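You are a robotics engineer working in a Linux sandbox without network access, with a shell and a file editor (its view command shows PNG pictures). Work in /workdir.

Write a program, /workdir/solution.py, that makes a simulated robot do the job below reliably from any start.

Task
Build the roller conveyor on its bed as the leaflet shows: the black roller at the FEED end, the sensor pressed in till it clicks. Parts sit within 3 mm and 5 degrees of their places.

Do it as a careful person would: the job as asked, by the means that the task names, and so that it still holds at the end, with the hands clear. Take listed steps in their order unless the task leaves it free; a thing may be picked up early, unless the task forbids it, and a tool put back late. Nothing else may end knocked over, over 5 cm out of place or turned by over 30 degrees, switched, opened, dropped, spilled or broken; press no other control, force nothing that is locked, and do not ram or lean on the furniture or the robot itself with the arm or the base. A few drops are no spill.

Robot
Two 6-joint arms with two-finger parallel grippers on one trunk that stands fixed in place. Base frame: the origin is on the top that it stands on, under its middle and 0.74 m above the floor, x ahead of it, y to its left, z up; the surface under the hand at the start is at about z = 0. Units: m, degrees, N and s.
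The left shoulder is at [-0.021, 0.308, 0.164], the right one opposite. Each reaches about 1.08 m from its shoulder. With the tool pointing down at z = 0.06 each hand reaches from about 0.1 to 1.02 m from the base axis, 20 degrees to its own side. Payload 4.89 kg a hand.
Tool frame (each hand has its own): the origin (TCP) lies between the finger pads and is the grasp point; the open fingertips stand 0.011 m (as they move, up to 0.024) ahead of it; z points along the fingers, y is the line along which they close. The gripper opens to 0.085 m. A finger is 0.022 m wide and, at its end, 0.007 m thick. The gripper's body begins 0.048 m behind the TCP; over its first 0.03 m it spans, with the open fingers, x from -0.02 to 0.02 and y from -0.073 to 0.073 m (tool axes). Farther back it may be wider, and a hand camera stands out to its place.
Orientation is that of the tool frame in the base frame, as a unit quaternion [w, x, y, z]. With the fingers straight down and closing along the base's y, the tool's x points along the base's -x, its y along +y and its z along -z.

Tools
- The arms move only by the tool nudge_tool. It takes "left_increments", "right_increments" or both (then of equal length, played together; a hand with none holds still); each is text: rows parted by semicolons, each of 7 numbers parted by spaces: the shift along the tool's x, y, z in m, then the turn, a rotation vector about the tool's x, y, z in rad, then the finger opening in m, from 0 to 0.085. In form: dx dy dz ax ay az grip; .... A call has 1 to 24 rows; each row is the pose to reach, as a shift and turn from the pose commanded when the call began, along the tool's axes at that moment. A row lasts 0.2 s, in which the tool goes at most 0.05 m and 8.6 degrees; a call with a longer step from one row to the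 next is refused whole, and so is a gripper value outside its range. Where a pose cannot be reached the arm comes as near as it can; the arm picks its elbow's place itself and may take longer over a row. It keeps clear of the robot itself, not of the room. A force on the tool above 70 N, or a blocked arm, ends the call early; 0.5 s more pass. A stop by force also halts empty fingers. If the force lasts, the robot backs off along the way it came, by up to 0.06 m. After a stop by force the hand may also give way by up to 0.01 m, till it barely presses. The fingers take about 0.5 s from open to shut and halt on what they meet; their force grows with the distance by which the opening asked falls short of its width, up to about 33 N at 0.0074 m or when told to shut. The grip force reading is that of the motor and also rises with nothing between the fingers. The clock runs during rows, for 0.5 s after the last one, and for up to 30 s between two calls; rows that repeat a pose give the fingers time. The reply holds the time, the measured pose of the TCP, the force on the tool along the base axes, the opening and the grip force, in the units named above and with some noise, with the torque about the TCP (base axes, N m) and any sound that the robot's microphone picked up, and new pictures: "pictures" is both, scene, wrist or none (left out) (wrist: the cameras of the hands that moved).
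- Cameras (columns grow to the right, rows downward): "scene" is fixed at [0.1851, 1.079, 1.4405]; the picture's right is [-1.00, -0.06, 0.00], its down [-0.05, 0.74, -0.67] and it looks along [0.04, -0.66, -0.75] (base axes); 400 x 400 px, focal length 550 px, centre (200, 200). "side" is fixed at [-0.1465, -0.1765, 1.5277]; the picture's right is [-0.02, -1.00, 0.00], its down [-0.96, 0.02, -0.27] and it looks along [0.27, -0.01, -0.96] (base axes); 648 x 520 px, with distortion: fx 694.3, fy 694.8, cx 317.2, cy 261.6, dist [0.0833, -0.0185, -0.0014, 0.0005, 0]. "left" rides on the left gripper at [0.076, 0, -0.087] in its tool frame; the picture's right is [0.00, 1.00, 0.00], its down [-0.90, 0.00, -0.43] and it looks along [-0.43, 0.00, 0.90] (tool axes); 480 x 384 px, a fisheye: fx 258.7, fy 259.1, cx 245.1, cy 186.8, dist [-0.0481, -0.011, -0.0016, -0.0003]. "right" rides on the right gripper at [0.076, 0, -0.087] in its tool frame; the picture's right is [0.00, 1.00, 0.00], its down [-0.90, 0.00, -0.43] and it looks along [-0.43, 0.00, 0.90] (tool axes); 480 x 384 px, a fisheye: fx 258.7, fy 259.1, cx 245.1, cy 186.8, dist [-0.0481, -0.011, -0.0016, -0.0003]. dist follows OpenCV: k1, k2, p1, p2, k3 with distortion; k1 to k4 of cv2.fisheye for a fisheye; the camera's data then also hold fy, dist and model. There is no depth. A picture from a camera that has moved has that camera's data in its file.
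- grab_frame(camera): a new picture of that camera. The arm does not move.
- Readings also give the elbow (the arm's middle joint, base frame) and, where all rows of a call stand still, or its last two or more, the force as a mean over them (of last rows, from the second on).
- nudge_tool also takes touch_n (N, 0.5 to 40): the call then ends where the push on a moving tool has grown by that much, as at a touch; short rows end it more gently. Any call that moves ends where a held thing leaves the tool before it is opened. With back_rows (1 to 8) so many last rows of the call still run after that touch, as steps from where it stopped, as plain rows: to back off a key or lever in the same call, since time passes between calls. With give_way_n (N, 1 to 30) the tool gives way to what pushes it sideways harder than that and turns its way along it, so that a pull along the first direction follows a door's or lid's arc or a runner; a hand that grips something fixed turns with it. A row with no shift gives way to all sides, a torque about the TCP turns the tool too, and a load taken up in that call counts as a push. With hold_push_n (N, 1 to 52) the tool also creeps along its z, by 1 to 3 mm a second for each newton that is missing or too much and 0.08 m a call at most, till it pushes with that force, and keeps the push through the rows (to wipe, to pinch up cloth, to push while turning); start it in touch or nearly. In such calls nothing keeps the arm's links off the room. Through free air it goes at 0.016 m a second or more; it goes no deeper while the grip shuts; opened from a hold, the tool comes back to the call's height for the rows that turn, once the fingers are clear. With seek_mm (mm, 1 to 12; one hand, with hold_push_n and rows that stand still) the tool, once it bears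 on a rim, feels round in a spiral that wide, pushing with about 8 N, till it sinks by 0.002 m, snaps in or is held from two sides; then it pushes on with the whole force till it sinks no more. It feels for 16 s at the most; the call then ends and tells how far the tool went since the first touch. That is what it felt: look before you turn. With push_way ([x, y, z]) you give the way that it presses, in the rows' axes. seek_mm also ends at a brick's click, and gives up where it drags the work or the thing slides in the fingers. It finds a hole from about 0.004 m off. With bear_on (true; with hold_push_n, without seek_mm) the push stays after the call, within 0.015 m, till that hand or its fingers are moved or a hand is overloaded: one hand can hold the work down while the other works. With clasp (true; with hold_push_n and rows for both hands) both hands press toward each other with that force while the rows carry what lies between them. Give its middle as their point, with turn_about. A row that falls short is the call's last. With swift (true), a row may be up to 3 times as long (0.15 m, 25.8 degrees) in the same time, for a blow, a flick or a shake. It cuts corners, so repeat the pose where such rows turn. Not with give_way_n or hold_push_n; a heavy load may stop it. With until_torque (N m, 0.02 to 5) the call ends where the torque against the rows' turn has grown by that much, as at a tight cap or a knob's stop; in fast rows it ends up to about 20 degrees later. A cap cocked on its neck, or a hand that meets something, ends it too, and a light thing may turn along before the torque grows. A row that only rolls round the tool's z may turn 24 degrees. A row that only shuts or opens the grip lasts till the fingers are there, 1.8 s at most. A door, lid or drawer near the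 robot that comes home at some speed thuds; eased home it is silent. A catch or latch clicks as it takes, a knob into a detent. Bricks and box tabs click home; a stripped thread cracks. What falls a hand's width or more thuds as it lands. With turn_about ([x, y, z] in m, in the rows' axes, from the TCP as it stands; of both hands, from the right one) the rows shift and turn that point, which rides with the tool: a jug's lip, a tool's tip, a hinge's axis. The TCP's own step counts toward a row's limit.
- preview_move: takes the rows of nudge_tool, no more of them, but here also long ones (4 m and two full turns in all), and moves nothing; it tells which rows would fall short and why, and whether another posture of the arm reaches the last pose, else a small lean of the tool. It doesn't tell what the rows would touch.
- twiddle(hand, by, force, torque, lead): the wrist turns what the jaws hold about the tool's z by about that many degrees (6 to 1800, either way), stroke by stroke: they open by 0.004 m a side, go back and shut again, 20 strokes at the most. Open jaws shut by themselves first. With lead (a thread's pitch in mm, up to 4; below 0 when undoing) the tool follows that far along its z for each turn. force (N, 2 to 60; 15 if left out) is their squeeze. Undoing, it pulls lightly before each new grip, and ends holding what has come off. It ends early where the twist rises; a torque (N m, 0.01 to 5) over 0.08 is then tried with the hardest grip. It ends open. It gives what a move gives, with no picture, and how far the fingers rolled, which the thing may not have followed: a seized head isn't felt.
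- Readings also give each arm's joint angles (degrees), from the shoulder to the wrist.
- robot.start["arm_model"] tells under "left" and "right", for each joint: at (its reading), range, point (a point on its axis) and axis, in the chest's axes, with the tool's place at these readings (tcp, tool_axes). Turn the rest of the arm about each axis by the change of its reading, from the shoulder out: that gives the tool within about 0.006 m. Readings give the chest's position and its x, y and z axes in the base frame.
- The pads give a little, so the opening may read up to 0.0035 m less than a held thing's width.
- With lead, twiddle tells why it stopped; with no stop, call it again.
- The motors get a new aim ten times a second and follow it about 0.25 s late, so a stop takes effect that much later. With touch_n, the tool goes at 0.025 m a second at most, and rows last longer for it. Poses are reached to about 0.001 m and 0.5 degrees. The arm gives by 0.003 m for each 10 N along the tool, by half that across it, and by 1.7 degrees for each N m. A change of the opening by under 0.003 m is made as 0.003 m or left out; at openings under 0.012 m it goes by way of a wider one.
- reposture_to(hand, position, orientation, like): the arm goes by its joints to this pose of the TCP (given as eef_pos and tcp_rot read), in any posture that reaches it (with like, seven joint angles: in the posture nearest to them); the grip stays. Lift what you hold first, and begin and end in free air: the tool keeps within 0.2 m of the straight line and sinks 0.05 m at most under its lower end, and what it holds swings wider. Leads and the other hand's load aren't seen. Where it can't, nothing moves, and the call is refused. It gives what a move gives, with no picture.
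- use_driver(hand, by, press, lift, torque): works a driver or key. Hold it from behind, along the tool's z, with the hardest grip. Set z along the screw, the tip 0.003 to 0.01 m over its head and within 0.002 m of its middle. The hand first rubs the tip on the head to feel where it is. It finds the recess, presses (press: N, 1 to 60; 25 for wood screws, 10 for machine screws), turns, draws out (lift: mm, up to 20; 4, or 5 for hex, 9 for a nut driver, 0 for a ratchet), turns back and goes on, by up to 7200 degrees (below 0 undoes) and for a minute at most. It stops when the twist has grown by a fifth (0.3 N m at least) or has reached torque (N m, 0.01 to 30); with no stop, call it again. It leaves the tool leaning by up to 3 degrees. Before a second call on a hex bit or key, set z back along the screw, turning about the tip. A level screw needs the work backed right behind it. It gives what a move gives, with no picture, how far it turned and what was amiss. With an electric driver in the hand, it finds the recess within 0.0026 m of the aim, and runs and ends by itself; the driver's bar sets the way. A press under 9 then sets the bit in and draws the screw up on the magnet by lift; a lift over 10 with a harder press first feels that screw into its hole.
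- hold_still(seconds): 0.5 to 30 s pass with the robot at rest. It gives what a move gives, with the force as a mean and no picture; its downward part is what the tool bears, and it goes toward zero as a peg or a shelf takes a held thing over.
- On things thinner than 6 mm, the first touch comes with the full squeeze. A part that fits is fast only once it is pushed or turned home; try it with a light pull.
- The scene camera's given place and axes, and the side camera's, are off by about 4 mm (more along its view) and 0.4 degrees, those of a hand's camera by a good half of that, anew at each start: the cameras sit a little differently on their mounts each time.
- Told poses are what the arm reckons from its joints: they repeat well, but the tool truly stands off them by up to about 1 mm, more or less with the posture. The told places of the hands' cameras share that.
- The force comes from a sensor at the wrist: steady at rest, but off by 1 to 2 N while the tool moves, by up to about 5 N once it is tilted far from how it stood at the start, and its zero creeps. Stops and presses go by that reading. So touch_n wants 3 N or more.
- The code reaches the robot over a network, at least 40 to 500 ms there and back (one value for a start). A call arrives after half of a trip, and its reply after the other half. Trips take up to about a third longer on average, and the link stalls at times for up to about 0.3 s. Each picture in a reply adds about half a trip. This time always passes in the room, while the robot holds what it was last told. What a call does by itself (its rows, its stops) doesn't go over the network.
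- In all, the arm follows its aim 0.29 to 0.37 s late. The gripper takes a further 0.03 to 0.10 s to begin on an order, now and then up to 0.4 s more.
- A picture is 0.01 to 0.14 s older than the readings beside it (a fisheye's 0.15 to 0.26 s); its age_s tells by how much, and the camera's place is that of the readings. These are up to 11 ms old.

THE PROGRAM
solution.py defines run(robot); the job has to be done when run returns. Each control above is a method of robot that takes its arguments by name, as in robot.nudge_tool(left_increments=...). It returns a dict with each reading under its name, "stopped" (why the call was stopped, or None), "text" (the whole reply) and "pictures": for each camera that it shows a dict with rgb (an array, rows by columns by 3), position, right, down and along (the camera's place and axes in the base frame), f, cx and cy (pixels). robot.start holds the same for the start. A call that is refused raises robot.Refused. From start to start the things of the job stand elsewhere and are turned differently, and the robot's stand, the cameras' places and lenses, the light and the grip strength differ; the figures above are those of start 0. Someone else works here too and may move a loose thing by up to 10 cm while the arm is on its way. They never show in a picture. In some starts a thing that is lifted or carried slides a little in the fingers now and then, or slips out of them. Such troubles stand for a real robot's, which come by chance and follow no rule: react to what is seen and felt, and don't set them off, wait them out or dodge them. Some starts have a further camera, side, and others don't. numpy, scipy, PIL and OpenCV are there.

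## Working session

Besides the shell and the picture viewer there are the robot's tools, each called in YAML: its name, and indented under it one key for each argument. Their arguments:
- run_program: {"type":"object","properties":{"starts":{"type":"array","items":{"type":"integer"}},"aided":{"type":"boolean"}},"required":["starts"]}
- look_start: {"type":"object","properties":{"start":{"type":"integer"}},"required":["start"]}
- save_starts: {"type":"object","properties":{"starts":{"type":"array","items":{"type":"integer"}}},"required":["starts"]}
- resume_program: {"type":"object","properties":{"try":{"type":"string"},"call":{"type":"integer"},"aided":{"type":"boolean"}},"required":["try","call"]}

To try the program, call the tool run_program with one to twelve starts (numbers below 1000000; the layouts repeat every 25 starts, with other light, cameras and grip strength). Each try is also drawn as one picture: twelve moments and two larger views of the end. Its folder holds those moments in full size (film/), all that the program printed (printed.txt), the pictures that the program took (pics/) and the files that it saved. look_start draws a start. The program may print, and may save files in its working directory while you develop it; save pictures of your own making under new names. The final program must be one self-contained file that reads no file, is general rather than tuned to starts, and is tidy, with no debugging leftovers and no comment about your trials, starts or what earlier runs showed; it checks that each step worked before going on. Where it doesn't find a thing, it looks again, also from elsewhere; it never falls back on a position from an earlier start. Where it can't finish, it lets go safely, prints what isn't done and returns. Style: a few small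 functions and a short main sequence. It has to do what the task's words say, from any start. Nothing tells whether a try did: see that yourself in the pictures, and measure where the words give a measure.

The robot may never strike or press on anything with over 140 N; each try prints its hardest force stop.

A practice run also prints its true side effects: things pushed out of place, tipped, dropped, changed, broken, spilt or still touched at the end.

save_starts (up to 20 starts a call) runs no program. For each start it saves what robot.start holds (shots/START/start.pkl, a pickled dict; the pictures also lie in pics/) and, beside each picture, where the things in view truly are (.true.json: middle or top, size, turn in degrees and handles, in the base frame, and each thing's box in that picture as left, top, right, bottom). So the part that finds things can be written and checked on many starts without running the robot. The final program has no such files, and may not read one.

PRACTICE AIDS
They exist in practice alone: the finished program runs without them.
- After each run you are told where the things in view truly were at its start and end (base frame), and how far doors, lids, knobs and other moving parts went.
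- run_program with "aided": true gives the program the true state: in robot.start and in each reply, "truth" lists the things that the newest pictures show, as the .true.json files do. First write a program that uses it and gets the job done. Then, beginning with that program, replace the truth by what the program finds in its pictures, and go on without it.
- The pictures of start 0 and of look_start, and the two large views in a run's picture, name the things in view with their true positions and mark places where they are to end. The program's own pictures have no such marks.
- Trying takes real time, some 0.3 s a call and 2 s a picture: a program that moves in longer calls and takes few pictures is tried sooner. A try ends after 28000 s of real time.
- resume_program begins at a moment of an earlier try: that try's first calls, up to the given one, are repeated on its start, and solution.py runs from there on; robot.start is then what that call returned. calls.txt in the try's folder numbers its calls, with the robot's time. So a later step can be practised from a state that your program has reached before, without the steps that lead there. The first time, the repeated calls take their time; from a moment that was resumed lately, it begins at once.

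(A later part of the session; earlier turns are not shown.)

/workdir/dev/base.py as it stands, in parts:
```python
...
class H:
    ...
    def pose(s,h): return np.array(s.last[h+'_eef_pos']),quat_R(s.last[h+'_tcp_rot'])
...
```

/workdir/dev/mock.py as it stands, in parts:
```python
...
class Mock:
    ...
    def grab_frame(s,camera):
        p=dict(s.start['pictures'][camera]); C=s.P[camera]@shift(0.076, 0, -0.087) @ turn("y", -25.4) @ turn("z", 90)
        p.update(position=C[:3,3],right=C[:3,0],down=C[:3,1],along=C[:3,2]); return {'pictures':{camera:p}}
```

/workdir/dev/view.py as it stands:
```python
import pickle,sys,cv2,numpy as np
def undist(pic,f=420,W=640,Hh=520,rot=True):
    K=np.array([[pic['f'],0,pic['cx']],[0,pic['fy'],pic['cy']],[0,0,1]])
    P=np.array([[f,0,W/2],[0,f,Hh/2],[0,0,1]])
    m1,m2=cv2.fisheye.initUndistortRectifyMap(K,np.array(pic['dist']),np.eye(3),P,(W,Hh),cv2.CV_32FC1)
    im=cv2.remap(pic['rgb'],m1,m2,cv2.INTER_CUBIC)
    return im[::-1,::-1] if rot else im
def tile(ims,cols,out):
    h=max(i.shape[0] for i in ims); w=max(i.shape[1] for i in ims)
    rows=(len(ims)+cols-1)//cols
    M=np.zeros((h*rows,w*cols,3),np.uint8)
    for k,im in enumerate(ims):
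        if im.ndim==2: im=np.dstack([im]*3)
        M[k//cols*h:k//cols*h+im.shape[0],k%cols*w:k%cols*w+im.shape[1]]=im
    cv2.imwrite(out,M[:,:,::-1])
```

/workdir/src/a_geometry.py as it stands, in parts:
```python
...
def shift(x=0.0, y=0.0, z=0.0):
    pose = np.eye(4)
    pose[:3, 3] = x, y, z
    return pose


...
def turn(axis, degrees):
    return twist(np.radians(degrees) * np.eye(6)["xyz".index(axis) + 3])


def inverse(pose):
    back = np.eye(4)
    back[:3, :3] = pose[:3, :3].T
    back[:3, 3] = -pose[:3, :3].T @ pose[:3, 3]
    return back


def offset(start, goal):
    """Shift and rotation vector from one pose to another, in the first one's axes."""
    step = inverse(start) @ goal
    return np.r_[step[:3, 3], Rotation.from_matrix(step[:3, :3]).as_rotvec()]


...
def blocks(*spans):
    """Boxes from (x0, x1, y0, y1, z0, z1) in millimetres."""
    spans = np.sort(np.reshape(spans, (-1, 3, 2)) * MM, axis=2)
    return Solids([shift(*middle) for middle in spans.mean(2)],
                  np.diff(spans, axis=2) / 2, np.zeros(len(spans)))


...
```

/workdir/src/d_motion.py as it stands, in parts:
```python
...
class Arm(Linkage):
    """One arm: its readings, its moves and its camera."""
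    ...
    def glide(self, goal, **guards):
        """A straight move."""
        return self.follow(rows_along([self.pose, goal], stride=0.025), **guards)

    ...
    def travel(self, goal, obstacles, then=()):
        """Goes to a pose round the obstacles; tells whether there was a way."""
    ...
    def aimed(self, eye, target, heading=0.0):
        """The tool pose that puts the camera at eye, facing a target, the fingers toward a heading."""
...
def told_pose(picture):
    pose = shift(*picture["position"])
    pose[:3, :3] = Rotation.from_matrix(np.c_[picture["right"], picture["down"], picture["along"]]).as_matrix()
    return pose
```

```bash
cd /workdir; cat > solution.py <<'E'
import sys; sys.path[:0]=['/workdir/dev','/workdir/src']
from d_motion import *
import pickle
def run(robot):
    A={s:Arm(robot,s) for s in('left','right')}; A['left'].other=A['right']; A['right'].other=A['left']
    room=blocks((-500,900,-1000,1200,-50,50),(680,900,-1000,1200,0,1500),(-500,900,-900,-640,0,1500),(560,700,-600,400,0,220))
    shots=[]
    def snap(a,tag):
        r=robot.grab_frame(camera=a.side); shots.append(dict(pic=r['pictures'][a.side],side=a.side,tag=tag,truth=r.get('truth') or [],poses={s:(b.pose,b.opening) for s,b in A.items()}))
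    def stations(a,y,snaps=True):
        for dx in (0.21,-0.09)[:1+snaps]:
            ok=a.travel(a.aimed((0.38,y*a.mirror,0.45),(0.38+dx,y*a.mirror,0)),room)
            if not ok: print('no way',a.side,y,dx)
            elif snaps: snap(a,f'{y} {dx}')
    for a in A.values(): a.glide(shift(0,0,0.36-a.pose[2,3])@a.pose)
    order=sorted(A.values(),key=lambda a:abs(a.pose[1,3]))
    stations(order[1],0.48)
    stations(order[0],0.16); stations(order[0],0.48)
    stations(order[1],0.16)
    beds=[t['centre'] for s in shots for t in s['truth'] if t['name']=='conveyor bed']
    for a in order[::-1] if beds else []:
        for yaw in (-135,-45,45,135):
            G=shift(*beds[0][:2],0.19)@turn('z',yaw)@turn('y',180)
            if a.travel(G,room): snap(a,f'cal {yaw}')
            else: print('no cal',a.side,yaw)
        stations(a,0.48,False)
    pickle.dump(dict(start=robot.start,shots=shots),open('survey.pkl','wb'))
E
cd /tmp/w; python3 - <<'E'
import sys; sys.path[:0]=['/workdir','/workdir/dev']
from mock import Mock
import solution
for i in range(25):
    m=Mock(i); solution.run(m)
E
```

```text
(no output)
```

run_program:
  starts: [0,1,3,6,8,14,15,16,17,21]
  aided: true

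```text
start 0: the program ran to its end; ended at 73 s after 53 calls; force stops 0; side effects: none; picture: runs/009_start0/film.png
truly, at the start (base frame, m): side frame middle [0.405, -0.608, 0.039], turned -99.0 degrees; guide rail middle [0.046, -0.587, 0.008], turned -51.0 degrees; side frame middle [0.459, -0.616, 0.039], turned -99.0 degrees; guide rail middle [0.305, -0.56, 0.008], turned -91.0 degrees; drive roller middle [0.232, 0.045, 0.018], turned -87.0 degrees; roller middle [0.234, 0.006, 0.018], turned -87.0 degrees; roller middle [0.236, -0.034, 0.018], turned -87.0 degrees; roller middle [0.295, 0.286, 0.012], turned -31.0 degrees; roller middle [0.147, 0.126, 0.015], turned 103.0 degrees; roller middle [0.23, 0.085, 0.018], turned -87.0 degrees; sensor arch middle [0.38, 0.229, 0.062], turned 12.0 degrees; end stop middle [0.454, -0.132, 0.044], turned -34.0 degrees; counting sensor middle [0.367, -0.03, 0.012], turned 36.0 degrees; leaflet middle [0.618, -0.165, 0.133], turned -88.0 degrees; slotted block middle [0.454, -0.132, 0.009], turned -34.0 degrees; frame rack middle [0.432, -0.612, 0.009], turned -99.0 degrees
truly, at the end (base frame, m): side frame middle [0.405, -0.608, 0.039], turned -99.0 degrees; guide rail middle [0.046, -0.587, 0.008], turned -51.0 degrees; side frame middle [0.459, -0.616, 0.039], turned -99.0 degrees; guide rail middle [0.305, -0.56, 0.008], turned -91.0 degrees; drive roller middle [0.232, 0.045, 0.018], turned -87.0 degrees; roller middle [0.234, 0.006, 0.018], turned -87.0 degrees; roller middle [0.236, -0.034, 0.018], turned -87.0 degrees; roller middle [0.295, 0.286, 0.012], turned -31.0 degrees; roller middle [0.147, 0.126, 0.015], turned 103.0 degrees; roller middle [0.23, 0.085, 0.018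], turned -87.0 degrees; sensor arch middle [0.38, 0.229, 0.062], turned 12.0 degrees; end stop middle [0.454, -0.132, 0.044], turned -34.0 degrees; counting sensor middle [0.367, -0.03, 0.012], turned 36.0 degrees; frame rack middle [0.432, -0.612, 0.009], turned -99.0 degrees; conveyor bed middle [0.31, -0.25, 0.012], turned -90.0 degrees; leaflet middle [0.618, -0.165, 0.133], turned -88.0 degrees
no cal left 135

start 1: the program ran to its end; ended at 70 s after 48 calls; force stops 0; side effects: none; picture: runs/009_start1/film.png
truly, at the start (base frame, m): side frame middle [0.412, -0.357, 0.039], turned -75.0 degrees; guide rail middle [0.155, -0.292, 0.008], turned 91.0 degrees; side frame middle [0.464, -0.342, 0.039], turned -75.0 degrees; guide rail middle [0.283, -0.375, 0.008], turned -68.0 degrees; drive roller middle [0.265, 0.262, 0.018], turned -83.0 degrees; roller middle [0.27, 0.222, 0.018], turned -83.0 degrees; roller middle [0.275, 0.183, 0.018], turned -83.0 degrees; roller middle [0.063, 0.307, 0.012], turned 93.0 degrees; roller middle [0.255, 0.341, 0.018], turned -83.0 degrees; roller middle [0.26, 0.302, 0.018], turned -83.0 degrees; sensor arch middle [0.564, 0.307, 0.058], turned -26.0 degrees; end stop middle [0.476, 0.018, 0.044], turned -25.0 degrees; counting sensor middle [0.367, 0.17, 0.012], turned 50.0 degrees; leaflet middle [0.636, -0.023, 0.133], turned -90.0 degrees; arch stand middle [0.41, 0.315, 0.009], turned 0.0 degrees; frame rack middle [0.438, -0.35, 0.009], turned -75.0 degrees
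truly, at the end (base frame, m): side frame middle [0.412, -0.357, 0.039], turned -75.0 degrees; guide rail middle [0.155, -0.292, 0.008], turned 91.0 degrees; side frame middle [0.464, -0.342, 0.039], turned -75.0 degrees; guide rail middle [0.283, -0.375, 0.008], turned -68.0 degrees; drive roller middle [0.265, 0.262, 0.018], turned -83.0 degrees; roller middle [0.27, 0.222, 0.018], turned -83.0 degrees; roller middle [0.275, 0.183, 0.018], turned -83.0 degrees; roller middle [0.063, 0.307, 0.012], turned 93.0 degrees; roller middle [0.255, 0.341, 0.018], turned -83.0 degrees; roller middle [0.26, 0.302, 0.018], turned -83.0 degrees; sensor arch middle [0.564, 0.307, 0.058], turned -26.0 degrees; end stop middle [0.476, 0.018, 0.044], turned -25.0 degrees; counting sensor middle [0.367, 0.17, 0.012], turned 50.0 degrees; frame rack middle [0.438, -0.35, 0.009], turned -75.0 degrees; arch stand middle [0.41, 0.315, 0.009], turned 0.0 degrees
no cal left 135
no cal right -135

start 3: the program ran to its end; ended at 86 s after 48 calls; force stops 0; side effects: none; picture: runs/009_start3/film.png
truly, at the start (base frame, m): side frame middle [0.386, -0.353, 0.039], turned -113.0 degrees; guide rail middle [0.134, -0.069, 0.008], turned 62.0 degrees; side frame middle [0.436, -0.375, 0.039], turned -113.0 degrees; guide rail middle [0.228, -0.362, 0.008], turned -60.0 degrees; drive roller middle [0.23, 0.252, 0.018], turned -83.0 degrees; roller middle [0.235, 0.212, 0.018], turned -83.0 degrees; roller middle [0.24, 0.173, 0.018], turned -83.0 degrees; roller middle [0.273, 0.466, 0.012], turned -36.0 degrees; roller middle [0.22, 0.331, 0.018], turned -83.0 degrees; roller middle [0.225, 0.292, 0.018], turned -83.0 degrees; sensor arch middle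 [0.478, 0.36, 0.013], turned -10.0 degrees; end stop middle [0.45, 0.044, 0.044], turned 11.0 degrees; counting sensor middle [0.435, 0.222, 0.012], turned 3.0 degrees; leaflet middle [0.627, 0.038, 0.133], turned -91.0 degrees; slotted block middle [0.45, 0.044, 0.009], turned 11.0 degrees; arch stand middle [0.384, 0.358, 0.009], turned -10.0 degrees
truly, at the end (base frame, m): side frame middle [0.386, -0.353, 0.039], turned -113.0 degrees; guide rail middle [0.134, -0.069, 0.008], turned 62.0 degrees; side frame middle [0.436, -0.375, 0.039], turned -113.0 degrees; guide rail middle [0.228, -0.362, 0.008], turned -60.0 degrees; drive roller middle [0.23, 0.252, 0.018], turned -83.0 degrees; roller middle [0.235, 0.212, 0.018], turned -83.0 degrees; roller middle [0.24, 0.173, 0.018], turned -83.0 degrees; roller middle [0.273, 0.466, 0.012], turned -36.0 degrees; roller middle [0.22, 0.331, 0.018], turned -83.0 degrees; roller middle [0.225, 0.292, 0.018], turned -83.0 degrees; sensor arch middle [0.478, 0.36, 0.013], turned -10.0 degrees; end stop middle [0.45, 0.044, 0.044], turned 11.0 degrees; counting sensor middle [0.435, 0.222, 0.012], turned 3.0 degrees; frame rack middle [0.411, -0.364, 0.009], turned -113.0 degrees; arch stand middle [0.384, 0.358, 0.009], turned -10.0 degrees
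no cal right -135
no cal left 135

start 6: the program ran to its end; ended at 63 s after 48 calls; force stops 0; side effects: none; picture: runs/009_start6/film.png
truly, at the start (base frame, m): side frame middle [0.343, -0.408, 0.039], turned -91.0 degrees; guide rail middle [0.246, -0.442, 0.008], turned 93.0 degrees; side frame middle [0.397, -0.409, 0.039], turned -91.0 degrees; guide rail middle [0.081, -0.228, 0.008], turned -47.0 degrees; drive roller middle [0.271, 0.249, 0.018], turned -95.0 degrees; roller middle [0.268, 0.209, 0.018], turned -95.0 degrees; roller middle [0.361, 0.16, 0.012], turned 68.0 degrees; roller middle [0.344, 0.426, 0.012], turned 153.0 degrees; roller middle [0.278, 0.329, 0.018], turned -95.0 degrees; roller middle [0.275, 0.289, 0.018], turned -95.0 degrees; sensor arch middle [0.542, 0.375, 0.062], turned 60.0 degrees; end stop middle [0.458, 0.097, 0.044], turned -33.0 degrees; counting sensor middle [0.549, 0.136, 0.012], turned -99.0 degrees; leaflet middle [0.613, -0.13, 0.133], turned -92.0 degrees; slotted block middle [0.458, 0.097, 0.009], turned -33.0 degrees; arch stand middle [0.479, 0.318, 0.009], turned -19.0 degrees
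truly, at the end (base frame, m): side frame middle [0.343, -0.408, 0.039], turned -91.0 degrees; guide rail middle [0.246, -0.442, 0.008], turned 93.0 degrees; side frame middle [0.397, -0.409, 0.039], turned -91.0 degrees; guide rail middle [0.081, -0.228, 0.008], turned -47.0 degrees; drive roller middle [0.271, 0.249, 0.018], turned -95.0 degrees; roller middle [0.268, 0.209, 0.018], turned -95.0 degrees; roller middle [0.361, 0.16, 0.012], turned 68.0 degrees; roller middle [0.344, 0.426, 0.012], turned 153.0 degrees; roller middle [0.278, 0.329, 0.018], turned -95.0 degrees; roller middle [0.275, 0.289, 0.018], turned -95.0 degrees; sensor arch middle [0.542, 0.375, 0.062], turned 60.0 degrees; end stop middle [0.458, 0.097, 0.044], turned -33.0 degrees; counting sensor middle [0.549, 0.136, 0.012], turned -99.0 degrees; frame rack middle [0.37, -0.409, 0.009], turned -91.0 degrees; arch stand middle [0.479, 0.318, 0.009], turned -19.0 degrees
no cal right -135
no cal left 135

start 8: the program ran to its end; ended at 77 s after 48 calls; force stops 0; side effects: none; picture: runs/009_start8/film.png
truly, at the start (base frame, m): side frame middle [0.383, -0.233, 0.039], turned -78.0 degrees; guide rail middle [0.183, -0.293, 0.008], turned 112.0 degrees; side frame middle [0.436, -0.221, 0.039], turned -78.0 degrees; guide rail middle [0.283, -0.262, 0.008], turned -87.0 degrees; drive roller middle [0.2, 0.395, 0.018], turned -82.0 degrees; roller middle [0.206, 0.356, 0.018], turned -82.0 degrees; roller middle [0.212, 0.316, 0.018], turned -82.0 degrees; roller middle [0.182, 0.514, 0.018], turned -82.0 degrees; roller middle [0.188, 0.474, 0.018], turned -82.0 degrees; roller middle [0.194, 0.435, 0.018], turned -82.0 degrees; sensor arch middle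 [0.305, 0.656, 0.058], turned -114.0 degrees; end stop middle [0.471, 0.194, 0.044], turned 14.0 degrees; counting sensor middle [0.496, 0.312, 0.012], turned 104.0 degrees; frame rack middle [0.41, -0.227, 0.009], turned -78.0 degrees; leaflet middle [0.629, 0.1, 0.133], turned -90.0 degrees
truly, at the end (base frame, m): side frame middle [0.383, -0.233, 0.039], turned -78.0 degrees; guide rail middle [0.183, -0.293, 0.008], turned 112.0 degrees; side frame middle [0.436, -0.221, 0.039], turned -78.0 degrees; guide rail middle [0.283, -0.262, 0.008], turned -87.0 degrees; drive roller middle [0.2, 0.395, 0.018], turned -82.0 degrees; roller middle [0.206, 0.356, 0.018], turned -82.0 degrees; roller middle [0.212, 0.316, 0.018], turned -82.0 degrees; roller middle [0.182, 0.514, 0.018], turned -82.0 degrees; roller middle [0.188, 0.474, 0.018], turned -82.0 degrees; roller middle [0.194, 0.435, 0.018], turned -82.0 degrees; sensor arch middle [0.305, 0.656, 0.058], turned -114.0 degrees; end stop middle [0.471, 0.194, 0.044], turned 14.0 degrees; counting sensor middle [0.496, 0.312, 0.012], turned 104.0 degrees; arch stand middle [0.41, 0.465, 0.009], turned 0.0 degrees; frame rack middle [0.41, -0.227, 0.009], turned -78.0 degrees; roller cradle middle [0.197, 0.414, 0.006], turned -82.0 degrees
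no cal left 135
no cal right -135

start 14: the program ran to its end; ended at 67 s after 48 calls; force stops 0; side effects: none; picture: runs/009_start14/film.png
truly, at the start (base frame, m): side frame middle [0.369, -0.268, 0.039], turned -97.0 degrees; guide rail middle [0.194, -0.25, 0.008], turned 102.0 degrees; side frame middle [0.423, -0.275, 0.039], turned -97.0 degrees; guide rail middle [0.261, -0.288, 0.008], turned -95.0 degrees; drive roller middle [0.232, 0.345, 0.018], turned -76.0 degrees; roller middle [0.241, 0.306, 0.018], turned -76.0 degrees; roller middle [0.251, 0.267, 0.018], turned -76.0 degrees; roller middle [0.147, 0.531, 0.012], turned -114.0 degrees; roller middle [0.213, 0.422, 0.018], turned -76.0 degrees; roller middle [0.222, 0.383, 0.018], turned -76.0 degrees; sensor arch middle [0.406, 0.518, 0.058], turned 129.0 degrees; end stop middle [0.367, 0.275, 0.044], turned -17.0 degrees; counting sensor middle [0.439, 0.246, 0.012], turned -70.0 degrees; frame rack middle [0.396, -0.272, 0.009], turned -97.0 degrees; leaflet middle [0.615, 0.17, 0.133], turned -92.0 degrees; conveyor bed middle [0.31, 0.05, 0.012], turned -90.0 degrees
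truly, at the end (base frame, m): side frame middle [0.369, -0.268, 0.039], turned -97.0 degrees; guide rail middle [0.194, -0.25, 0.008], turned 102.0 degrees; side frame middle [0.423, -0.275, 0.039], turned -97.0 degrees; guide rail middle [0.261, -0.288, 0.008], turned -95.0 degrees; drive roller middle [0.232, 0.345, 0.018], turned -76.0 degrees; roller middle [0.241, 0.306, 0.018], turned -76.0 degrees; roller middle [0.251, 0.267, 0.018], turned -76.0 degrees; roller middle [0.147, 0.531, 0.012], turned -114.0 degrees; roller middle [0.213, 0.422, 0.018], turned -76.0 degrees; roller middle [0.222, 0.383, 0.018], turned -76.0 degrees; sensor arch middle [0.406, 0.518, 0.058], turned 129.0 degrees; end stop middle [0.367, 0.275, 0.044], turned -17.0 degrees; counting sensor middle [0.439, 0.246, 0.012], turned -70.0 degrees; arch stand middle [0.412, 0.439, 0.009], turned 15.0 degrees; frame rack middle [0.396, -0.272, 0.009], turned -97.0 degrees; slotted block middle [0.367, 0.275, 0.009], turned -17.0 degrees
no cal left 135
no cal right -135

start 15: the program ran to its end; ended at 80 s after 53 calls; force stops 0; side effects: none; picture: runs/009_start15/film.png
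truly, at the start (base frame, m): side frame middle [0.377, -0.576, 0.039], turned -82.0 degrees; guide rail middle [0.122, -0.606, 0.008], turned -55.0 degrees; side frame middle [0.43, -0.569, 0.039], turned -82.0 degrees; guide rail middle [0.271, -0.556, 0.008], turned -78.0 degrees; drive roller middle [0.184, 0.049, 0.018], turned -84.0 degrees; roller middle [0.189, 0.009, 0.018], turned -84.0 degrees; roller middle [0.193, -0.031, 0.018], turned -84.0 degrees; roller middle [0.157, 0.256, 0.012], turned -64.0 degrees; roller middle [0.176, 0.128, 0.018], turned -84.0 degrees; roller middle [0.18, 0.088, 0.018], turned -84.0 degrees; sensor arch middle [0.557, -0.009, 0.058], turned 96.0 degrees; end stop middle [0.455, -0.187, 0.044], turned 22.0 degrees; counting sensor middle [0.395, -0.022, 0.012], turned 21.0 degrees; frame rack middle [0.404, -0.572, 0.009], turned -82.0 degrees; slotted block middle [0.455, -0.187, 0.009], turned 22.0 degrees; arch stand middle [0.41, 0.115, 0.009], turned 0.0 degrees
truly, at the end (base frame, m): side frame middle [0.377, -0.576, 0.039], turned -82.0 degrees; guide rail middle [0.122, -0.606, 0.008], turned -55.0 degrees; side frame middle [0.43, -0.569, 0.039], turned -82.0 degrees; guide rail middle [0.271, -0.556, 0.008], turned -78.0 degrees; drive roller middle [0.184, 0.049, 0.018], turned -84.0 degrees; roller middle [0.189, 0.009, 0.018], turned -84.0 degrees; roller middle [0.193, -0.031, 0.018], turned -84.0 degrees; roller middle [0.157, 0.256, 0.012], turned -64.0 degrees; roller middle [0.176, 0.128, 0.018], turned -84.0 degrees; roller middle [0.18, 0.088, 0.018], turned -84.0 degrees; sensor arch middle [0.557, -0.009, 0.058], turned 96.0 degrees; end stop middle [0.455, -0.187, 0.044], turned 22.0 degrees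; counting sensor middle [0.395, -0.022, 0.012], turned 21.0 degrees; leaflet middle [0.613, -0.3, 0.133], turned -92.0 degrees; frame rack middle [0.404, -0.572, 0.009], turned -82.0 degrees; conveyor bed middle [0.31, -0.25, 0.012], turned -90.0 degrees
no cal left 135

start 16: the program ran to its end; ended at 82 s after 48 calls; force stops 0; side effects: none; picture: runs/009_start16/film.png
truly, at the start (base frame, m): side frame middle [0.417, -0.317, 0.039], turned -68.0 degrees; guide rail middle [0.064, -0.196, 0.008], turned 65.0 degrees; side frame middle [0.467, -0.297, 0.039], turned -68.0 degrees; guide rail middle [0.26, -0.299, 0.008], turned -76.0 degrees; drive roller middle [0.217, 0.392, 0.018], turned -107.0 degrees; roller middle [0.205, 0.354, 0.018], turned -107.0 degrees; roller middle [0.169, 0.245, 0.012], turned -108.0 degrees; roller middle [0.262, 0.546, 0.016], turned -16.0 degrees; roller middle [0.24, 0.468, 0.018], turned -107.0 degrees; roller middle [0.229, 0.43, 0.018], turned -107.0 degrees; sensor arch middle [0.386, 0.561, 0.062], turned -24.0 degrees; end stop middle [0.455, 0.116, 0.044], turned -16.0 degrees; counting sensor middle [0.446, 0.212, 0.012], turned -172.0 degrees; frame rack middle [0.442, -0.307, 0.009], turned -68.0 degrees; leaflet middle [0.603, 0.114, 0.133], turned -91.0 degrees; slotted block middle [0.455, 0.116, 0.009], turned -16.0 degrees
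truly, at the end (base frame, m): side frame middle [0.417, -0.317, 0.039], turned -68.0 degrees; guide rail middle [0.064, -0.196, 0.008], turned 65.0 degrees; side frame middle [0.467, -0.297, 0.039], turned -68.0 degrees; guide rail middle [0.26, -0.299, 0.008], turned -76.0 degrees; drive roller middle [0.217, 0.392, 0.018], turned -107.0 degrees; roller middle [0.205, 0.354, 0.018], turned -107.0 degrees; roller middle [0.169, 0.245, 0.012], turned -108.0 degrees; roller middle [0.262, 0.546, 0.016], turned -16.0 degrees; roller middle [0.24, 0.468, 0.018], turned -107.0 degrees; roller middle [0.229, 0.43, 0.018], turned -107.0 degrees; sensor arch middle [0.386, 0.561, 0.062], turned -24.0 degrees; end stop middle [0.455, 0.116, 0.044], turned -16.0 degrees; counting sensor middle [0.446, 0.212, 0.012], turned -172.0 degrees; arch stand middle [0.4, 0.454, 0.009], turned 2.0 degrees; frame rack middle [0.442, -0.307, 0.009], turned -68.0 degrees; roller cradle middle [0.223, 0.41, 0.006], turned -107.0 degrees
no cal left 135
no cal right -135

start 17: the program ran to its end; ended at 68 s after 48 calls; force stops 0; side effects: none; picture: runs/009_start17/film.png
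truly, at the start (base frame, m): side frame middle [0.39, -0.297, 0.039], turned -79.0 degrees; guide rail middle [0.151, -0.238, 0.008], turned 137.0 degrees; side frame middle [0.442, -0.287, 0.039], turned -79.0 degrees; guide rail middle [0.292, -0.283, 0.008], turned -100.0 degrees; drive roller middle [0.233, 0.387, 0.018], turned -89.0 degrees; roller middle [0.234, 0.347, 0.018], turned -89.0 degrees; roller middle [0.234, 0.307, 0.018], turned -89.0 degrees; roller middle [0.323, 0.561, 0.012], turned -45.0 degrees; roller middle [0.232, 0.467, 0.018], turned -89.0 degrees; roller middle [0.232, 0.427, 0.018], turned -89.0 degrees; sensor arch middle [0.584, 0.365, 0.058], turned 82.0 degrees; end stop middle [0.445, 0.13, 0.044], turned 2.0 degrees; counting sensor middle [0.471, 0.274, 0.012], turned 134.0 degrees; leaflet middle [0.604, 0.024, 0.133], turned -91.0 degrees; frame rack middle [0.416, -0.292, 0.009], turned -79.0 degrees; slotted block middle [0.445, 0.13, 0.009], turned 2.0 degrees
truly, at the end (base frame, m): side frame middle [0.39, -0.297, 0.039], turned -79.0 degrees; guide rail middle [0.151, -0.238, 0.008], turned 137.0 degrees; side frame middle [0.442, -0.287, 0.039], turned -79.0 degrees; guide rail middle [0.292, -0.283, 0.008], turned -100.0 degrees; drive roller middle [0.233, 0.387, 0.018], turned -89.0 degrees; roller middle [0.234, 0.347, 0.018], turned -89.0 degrees; roller middle [0.234, 0.307, 0.018], turned -89.0 degrees; roller middle [0.323, 0.561, 0.012], turned -45.0 degrees; roller middle [0.232, 0.467, 0.018], turned -89.0 degrees; roller middle [0.232, 0.427, 0.018], turned -89.0 degrees; sensor arch middle [0.584, 0.365, 0.058], turned 82.0 degrees; end stop middle [0.445, 0.13, 0.044], turned 2.0 degrees; counting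 sensor middle [0.471, 0.274, 0.012], turned 134.0 degrees; arch stand middle [0.41, 0.415, 0.009], turned 0.0 degrees; frame rack middle [0.416, -0.292, 0.009], turned -79.0 degrees; roller cradle middle [0.233, 0.406, 0.006], turned -89.0 degrees
no cal left 135
no cal right -135

start 21: the program ran to its end; ended at 65 s after 48 calls; force stops 0; side effects: none; picture: runs/009_start21/film.png
truly, at the start (base frame, m): side frame middle [0.354, -0.267, 0.039], turned -90.0 degrees; guide rail middle [-0.018, -0.178, 0.008], turned -63.0 degrees; side frame middle [0.408, -0.267, 0.039], turned -90.0 degrees; guide rail middle [0.094, -0.213, 0.008], turned 81.0 degrees; drive roller middle [0.216, 0.357, 0.018], turned -92.0 degrees; roller middle [0.215, 0.317, 0.018], turned -92.0 degrees; roller middle [0.214, 0.277, 0.018], turned -92.0 degrees; roller middle [0.073, 0.558, 0.012], turned -133.0 degrees; roller middle [0.219, 0.437, 0.018], turned -92.0 degrees; roller middle [0.218, 0.397, 0.018], turned -92.0 degrees; sensor arch middle [0.427, 0.365, 0.058], turned -28.0 degrees; end stop middle [0.413, 0.119, 0.044], turned -10.0 degrees; counting sensor middle [0.409, 0.213, 0.012], turned 47.0 degrees; leaflet middle [0.559, 0.004, 0.133], turned -89.0 degrees; slotted block middle [0.413, 0.119, 0.009], turned -10.0 degrees; frame rack middle [0.381, -0.267, 0.009], turned -90.0 degrees
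truly, at the end (base frame, m): side frame middle [0.354, -0.267, 0.039], turned -90.0 degrees; guide rail middle [-0.018, -0.178, 0.008], turned -63.0 degrees; side frame middle [0.408, -0.267, 0.039], turned -90.0 degrees; guide rail middle [0.094, -0.213, 0.008], turned 81.0 degrees; drive roller middle [0.216, 0.357, 0.018], turned -92.0 degrees; roller middle [0.215, 0.317, 0.018], turned -92.0 degrees; roller middle [0.214, 0.277, 0.018], turned -92.0 degrees; roller middle [0.073, 0.558, 0.012], turned -133.0 degrees; roller middle [0.219, 0.437, 0.018], turned -92.0 degrees; roller middle [0.218, 0.397, 0.018], turned -92.0 degrees; sensor arch middle [0.427, 0.365, 0.058], turned -28.0 degrees; end stop middle [0.413, 0.119, 0.044], turned -10.0 degrees; counting sensor middle [0.409, 0.213, 0.012], turned 47.0 degrees; arch stand middle [0.404, 0.414, 0.009], turned 21.0 degrees; frame rack middle [0.381, -0.267, 0.009], turned -90.0 degrees; roller cradle middle [0.217, 0.377, 0.006], turned -92.0 degrees
no cal left 135
no cal right -135
```

```bash
cd /workdir
python3 - <<'E'
import sys,pickle; sys.path[:0]=['/workdir/src','/workdir/dev']
from d_motion import *
from view import tile
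ims=[]
for i in (0,1,3,6,8,14,15,16,17,21):
    D=pickle.load(open(f'runs/009_start{i}/survey.pkl','rb'))
    for side in('left','right'):
        M=[offset(shift(0.076, 0, -0.087) @ turn("y", -25.4) @ turn("z", 90),inverse(s['poses'][side][0])@told_pose(s['pic']))*1000 for s in D['shots'] if s['side']==side]
        if i<4: print(i,side,np.mean(M,0).round(1),np.std(M,0).round(1))
    if i in(1,14,21):
        S={(s['side'],s['tag']):s['pic']['rgb'] for s in D['shots']}
        ims+=[S[k][::-1,::-1] for k in [('left','0.48 -0.09'),('left','0.16 -0.09'),('left','0.16 0.21'),('right','0.48 -0.09')]]
tile(ims,4,'dev/v.png')
E
```

```text
0 left [-0.2  0.4  0.1 -0.2 -0.2 -0.2] [0.2 0.2 0.2 1.2 0.9 1. ]
0 right [-0.  -0.1  0.  -0.7 -0.1 -0. ] [0.3 0.5 0.3 1.6 0.7 0.7]
1 left [-0.1  0.4  0.1 -1.8 -1.  -1. ] [0.  0.2 0.2 1.2 1.5 0.8]
1 right [ 0.3  0.   0.1 -1.2 -0.8 -0.4] [0.2 0.4 0.3 0.4 1.  0.8]
3 left [-0.1  0.2  0.2 -2.2  0.9 -0.4] [0.1 0.2 0.2 0.7 0.8 0.8]
3 right [ 0.4  0.3  0.3 -2.3  0.2 -0.5] [0.4 0.2 0.2 1.1 0.4 1. ]
```

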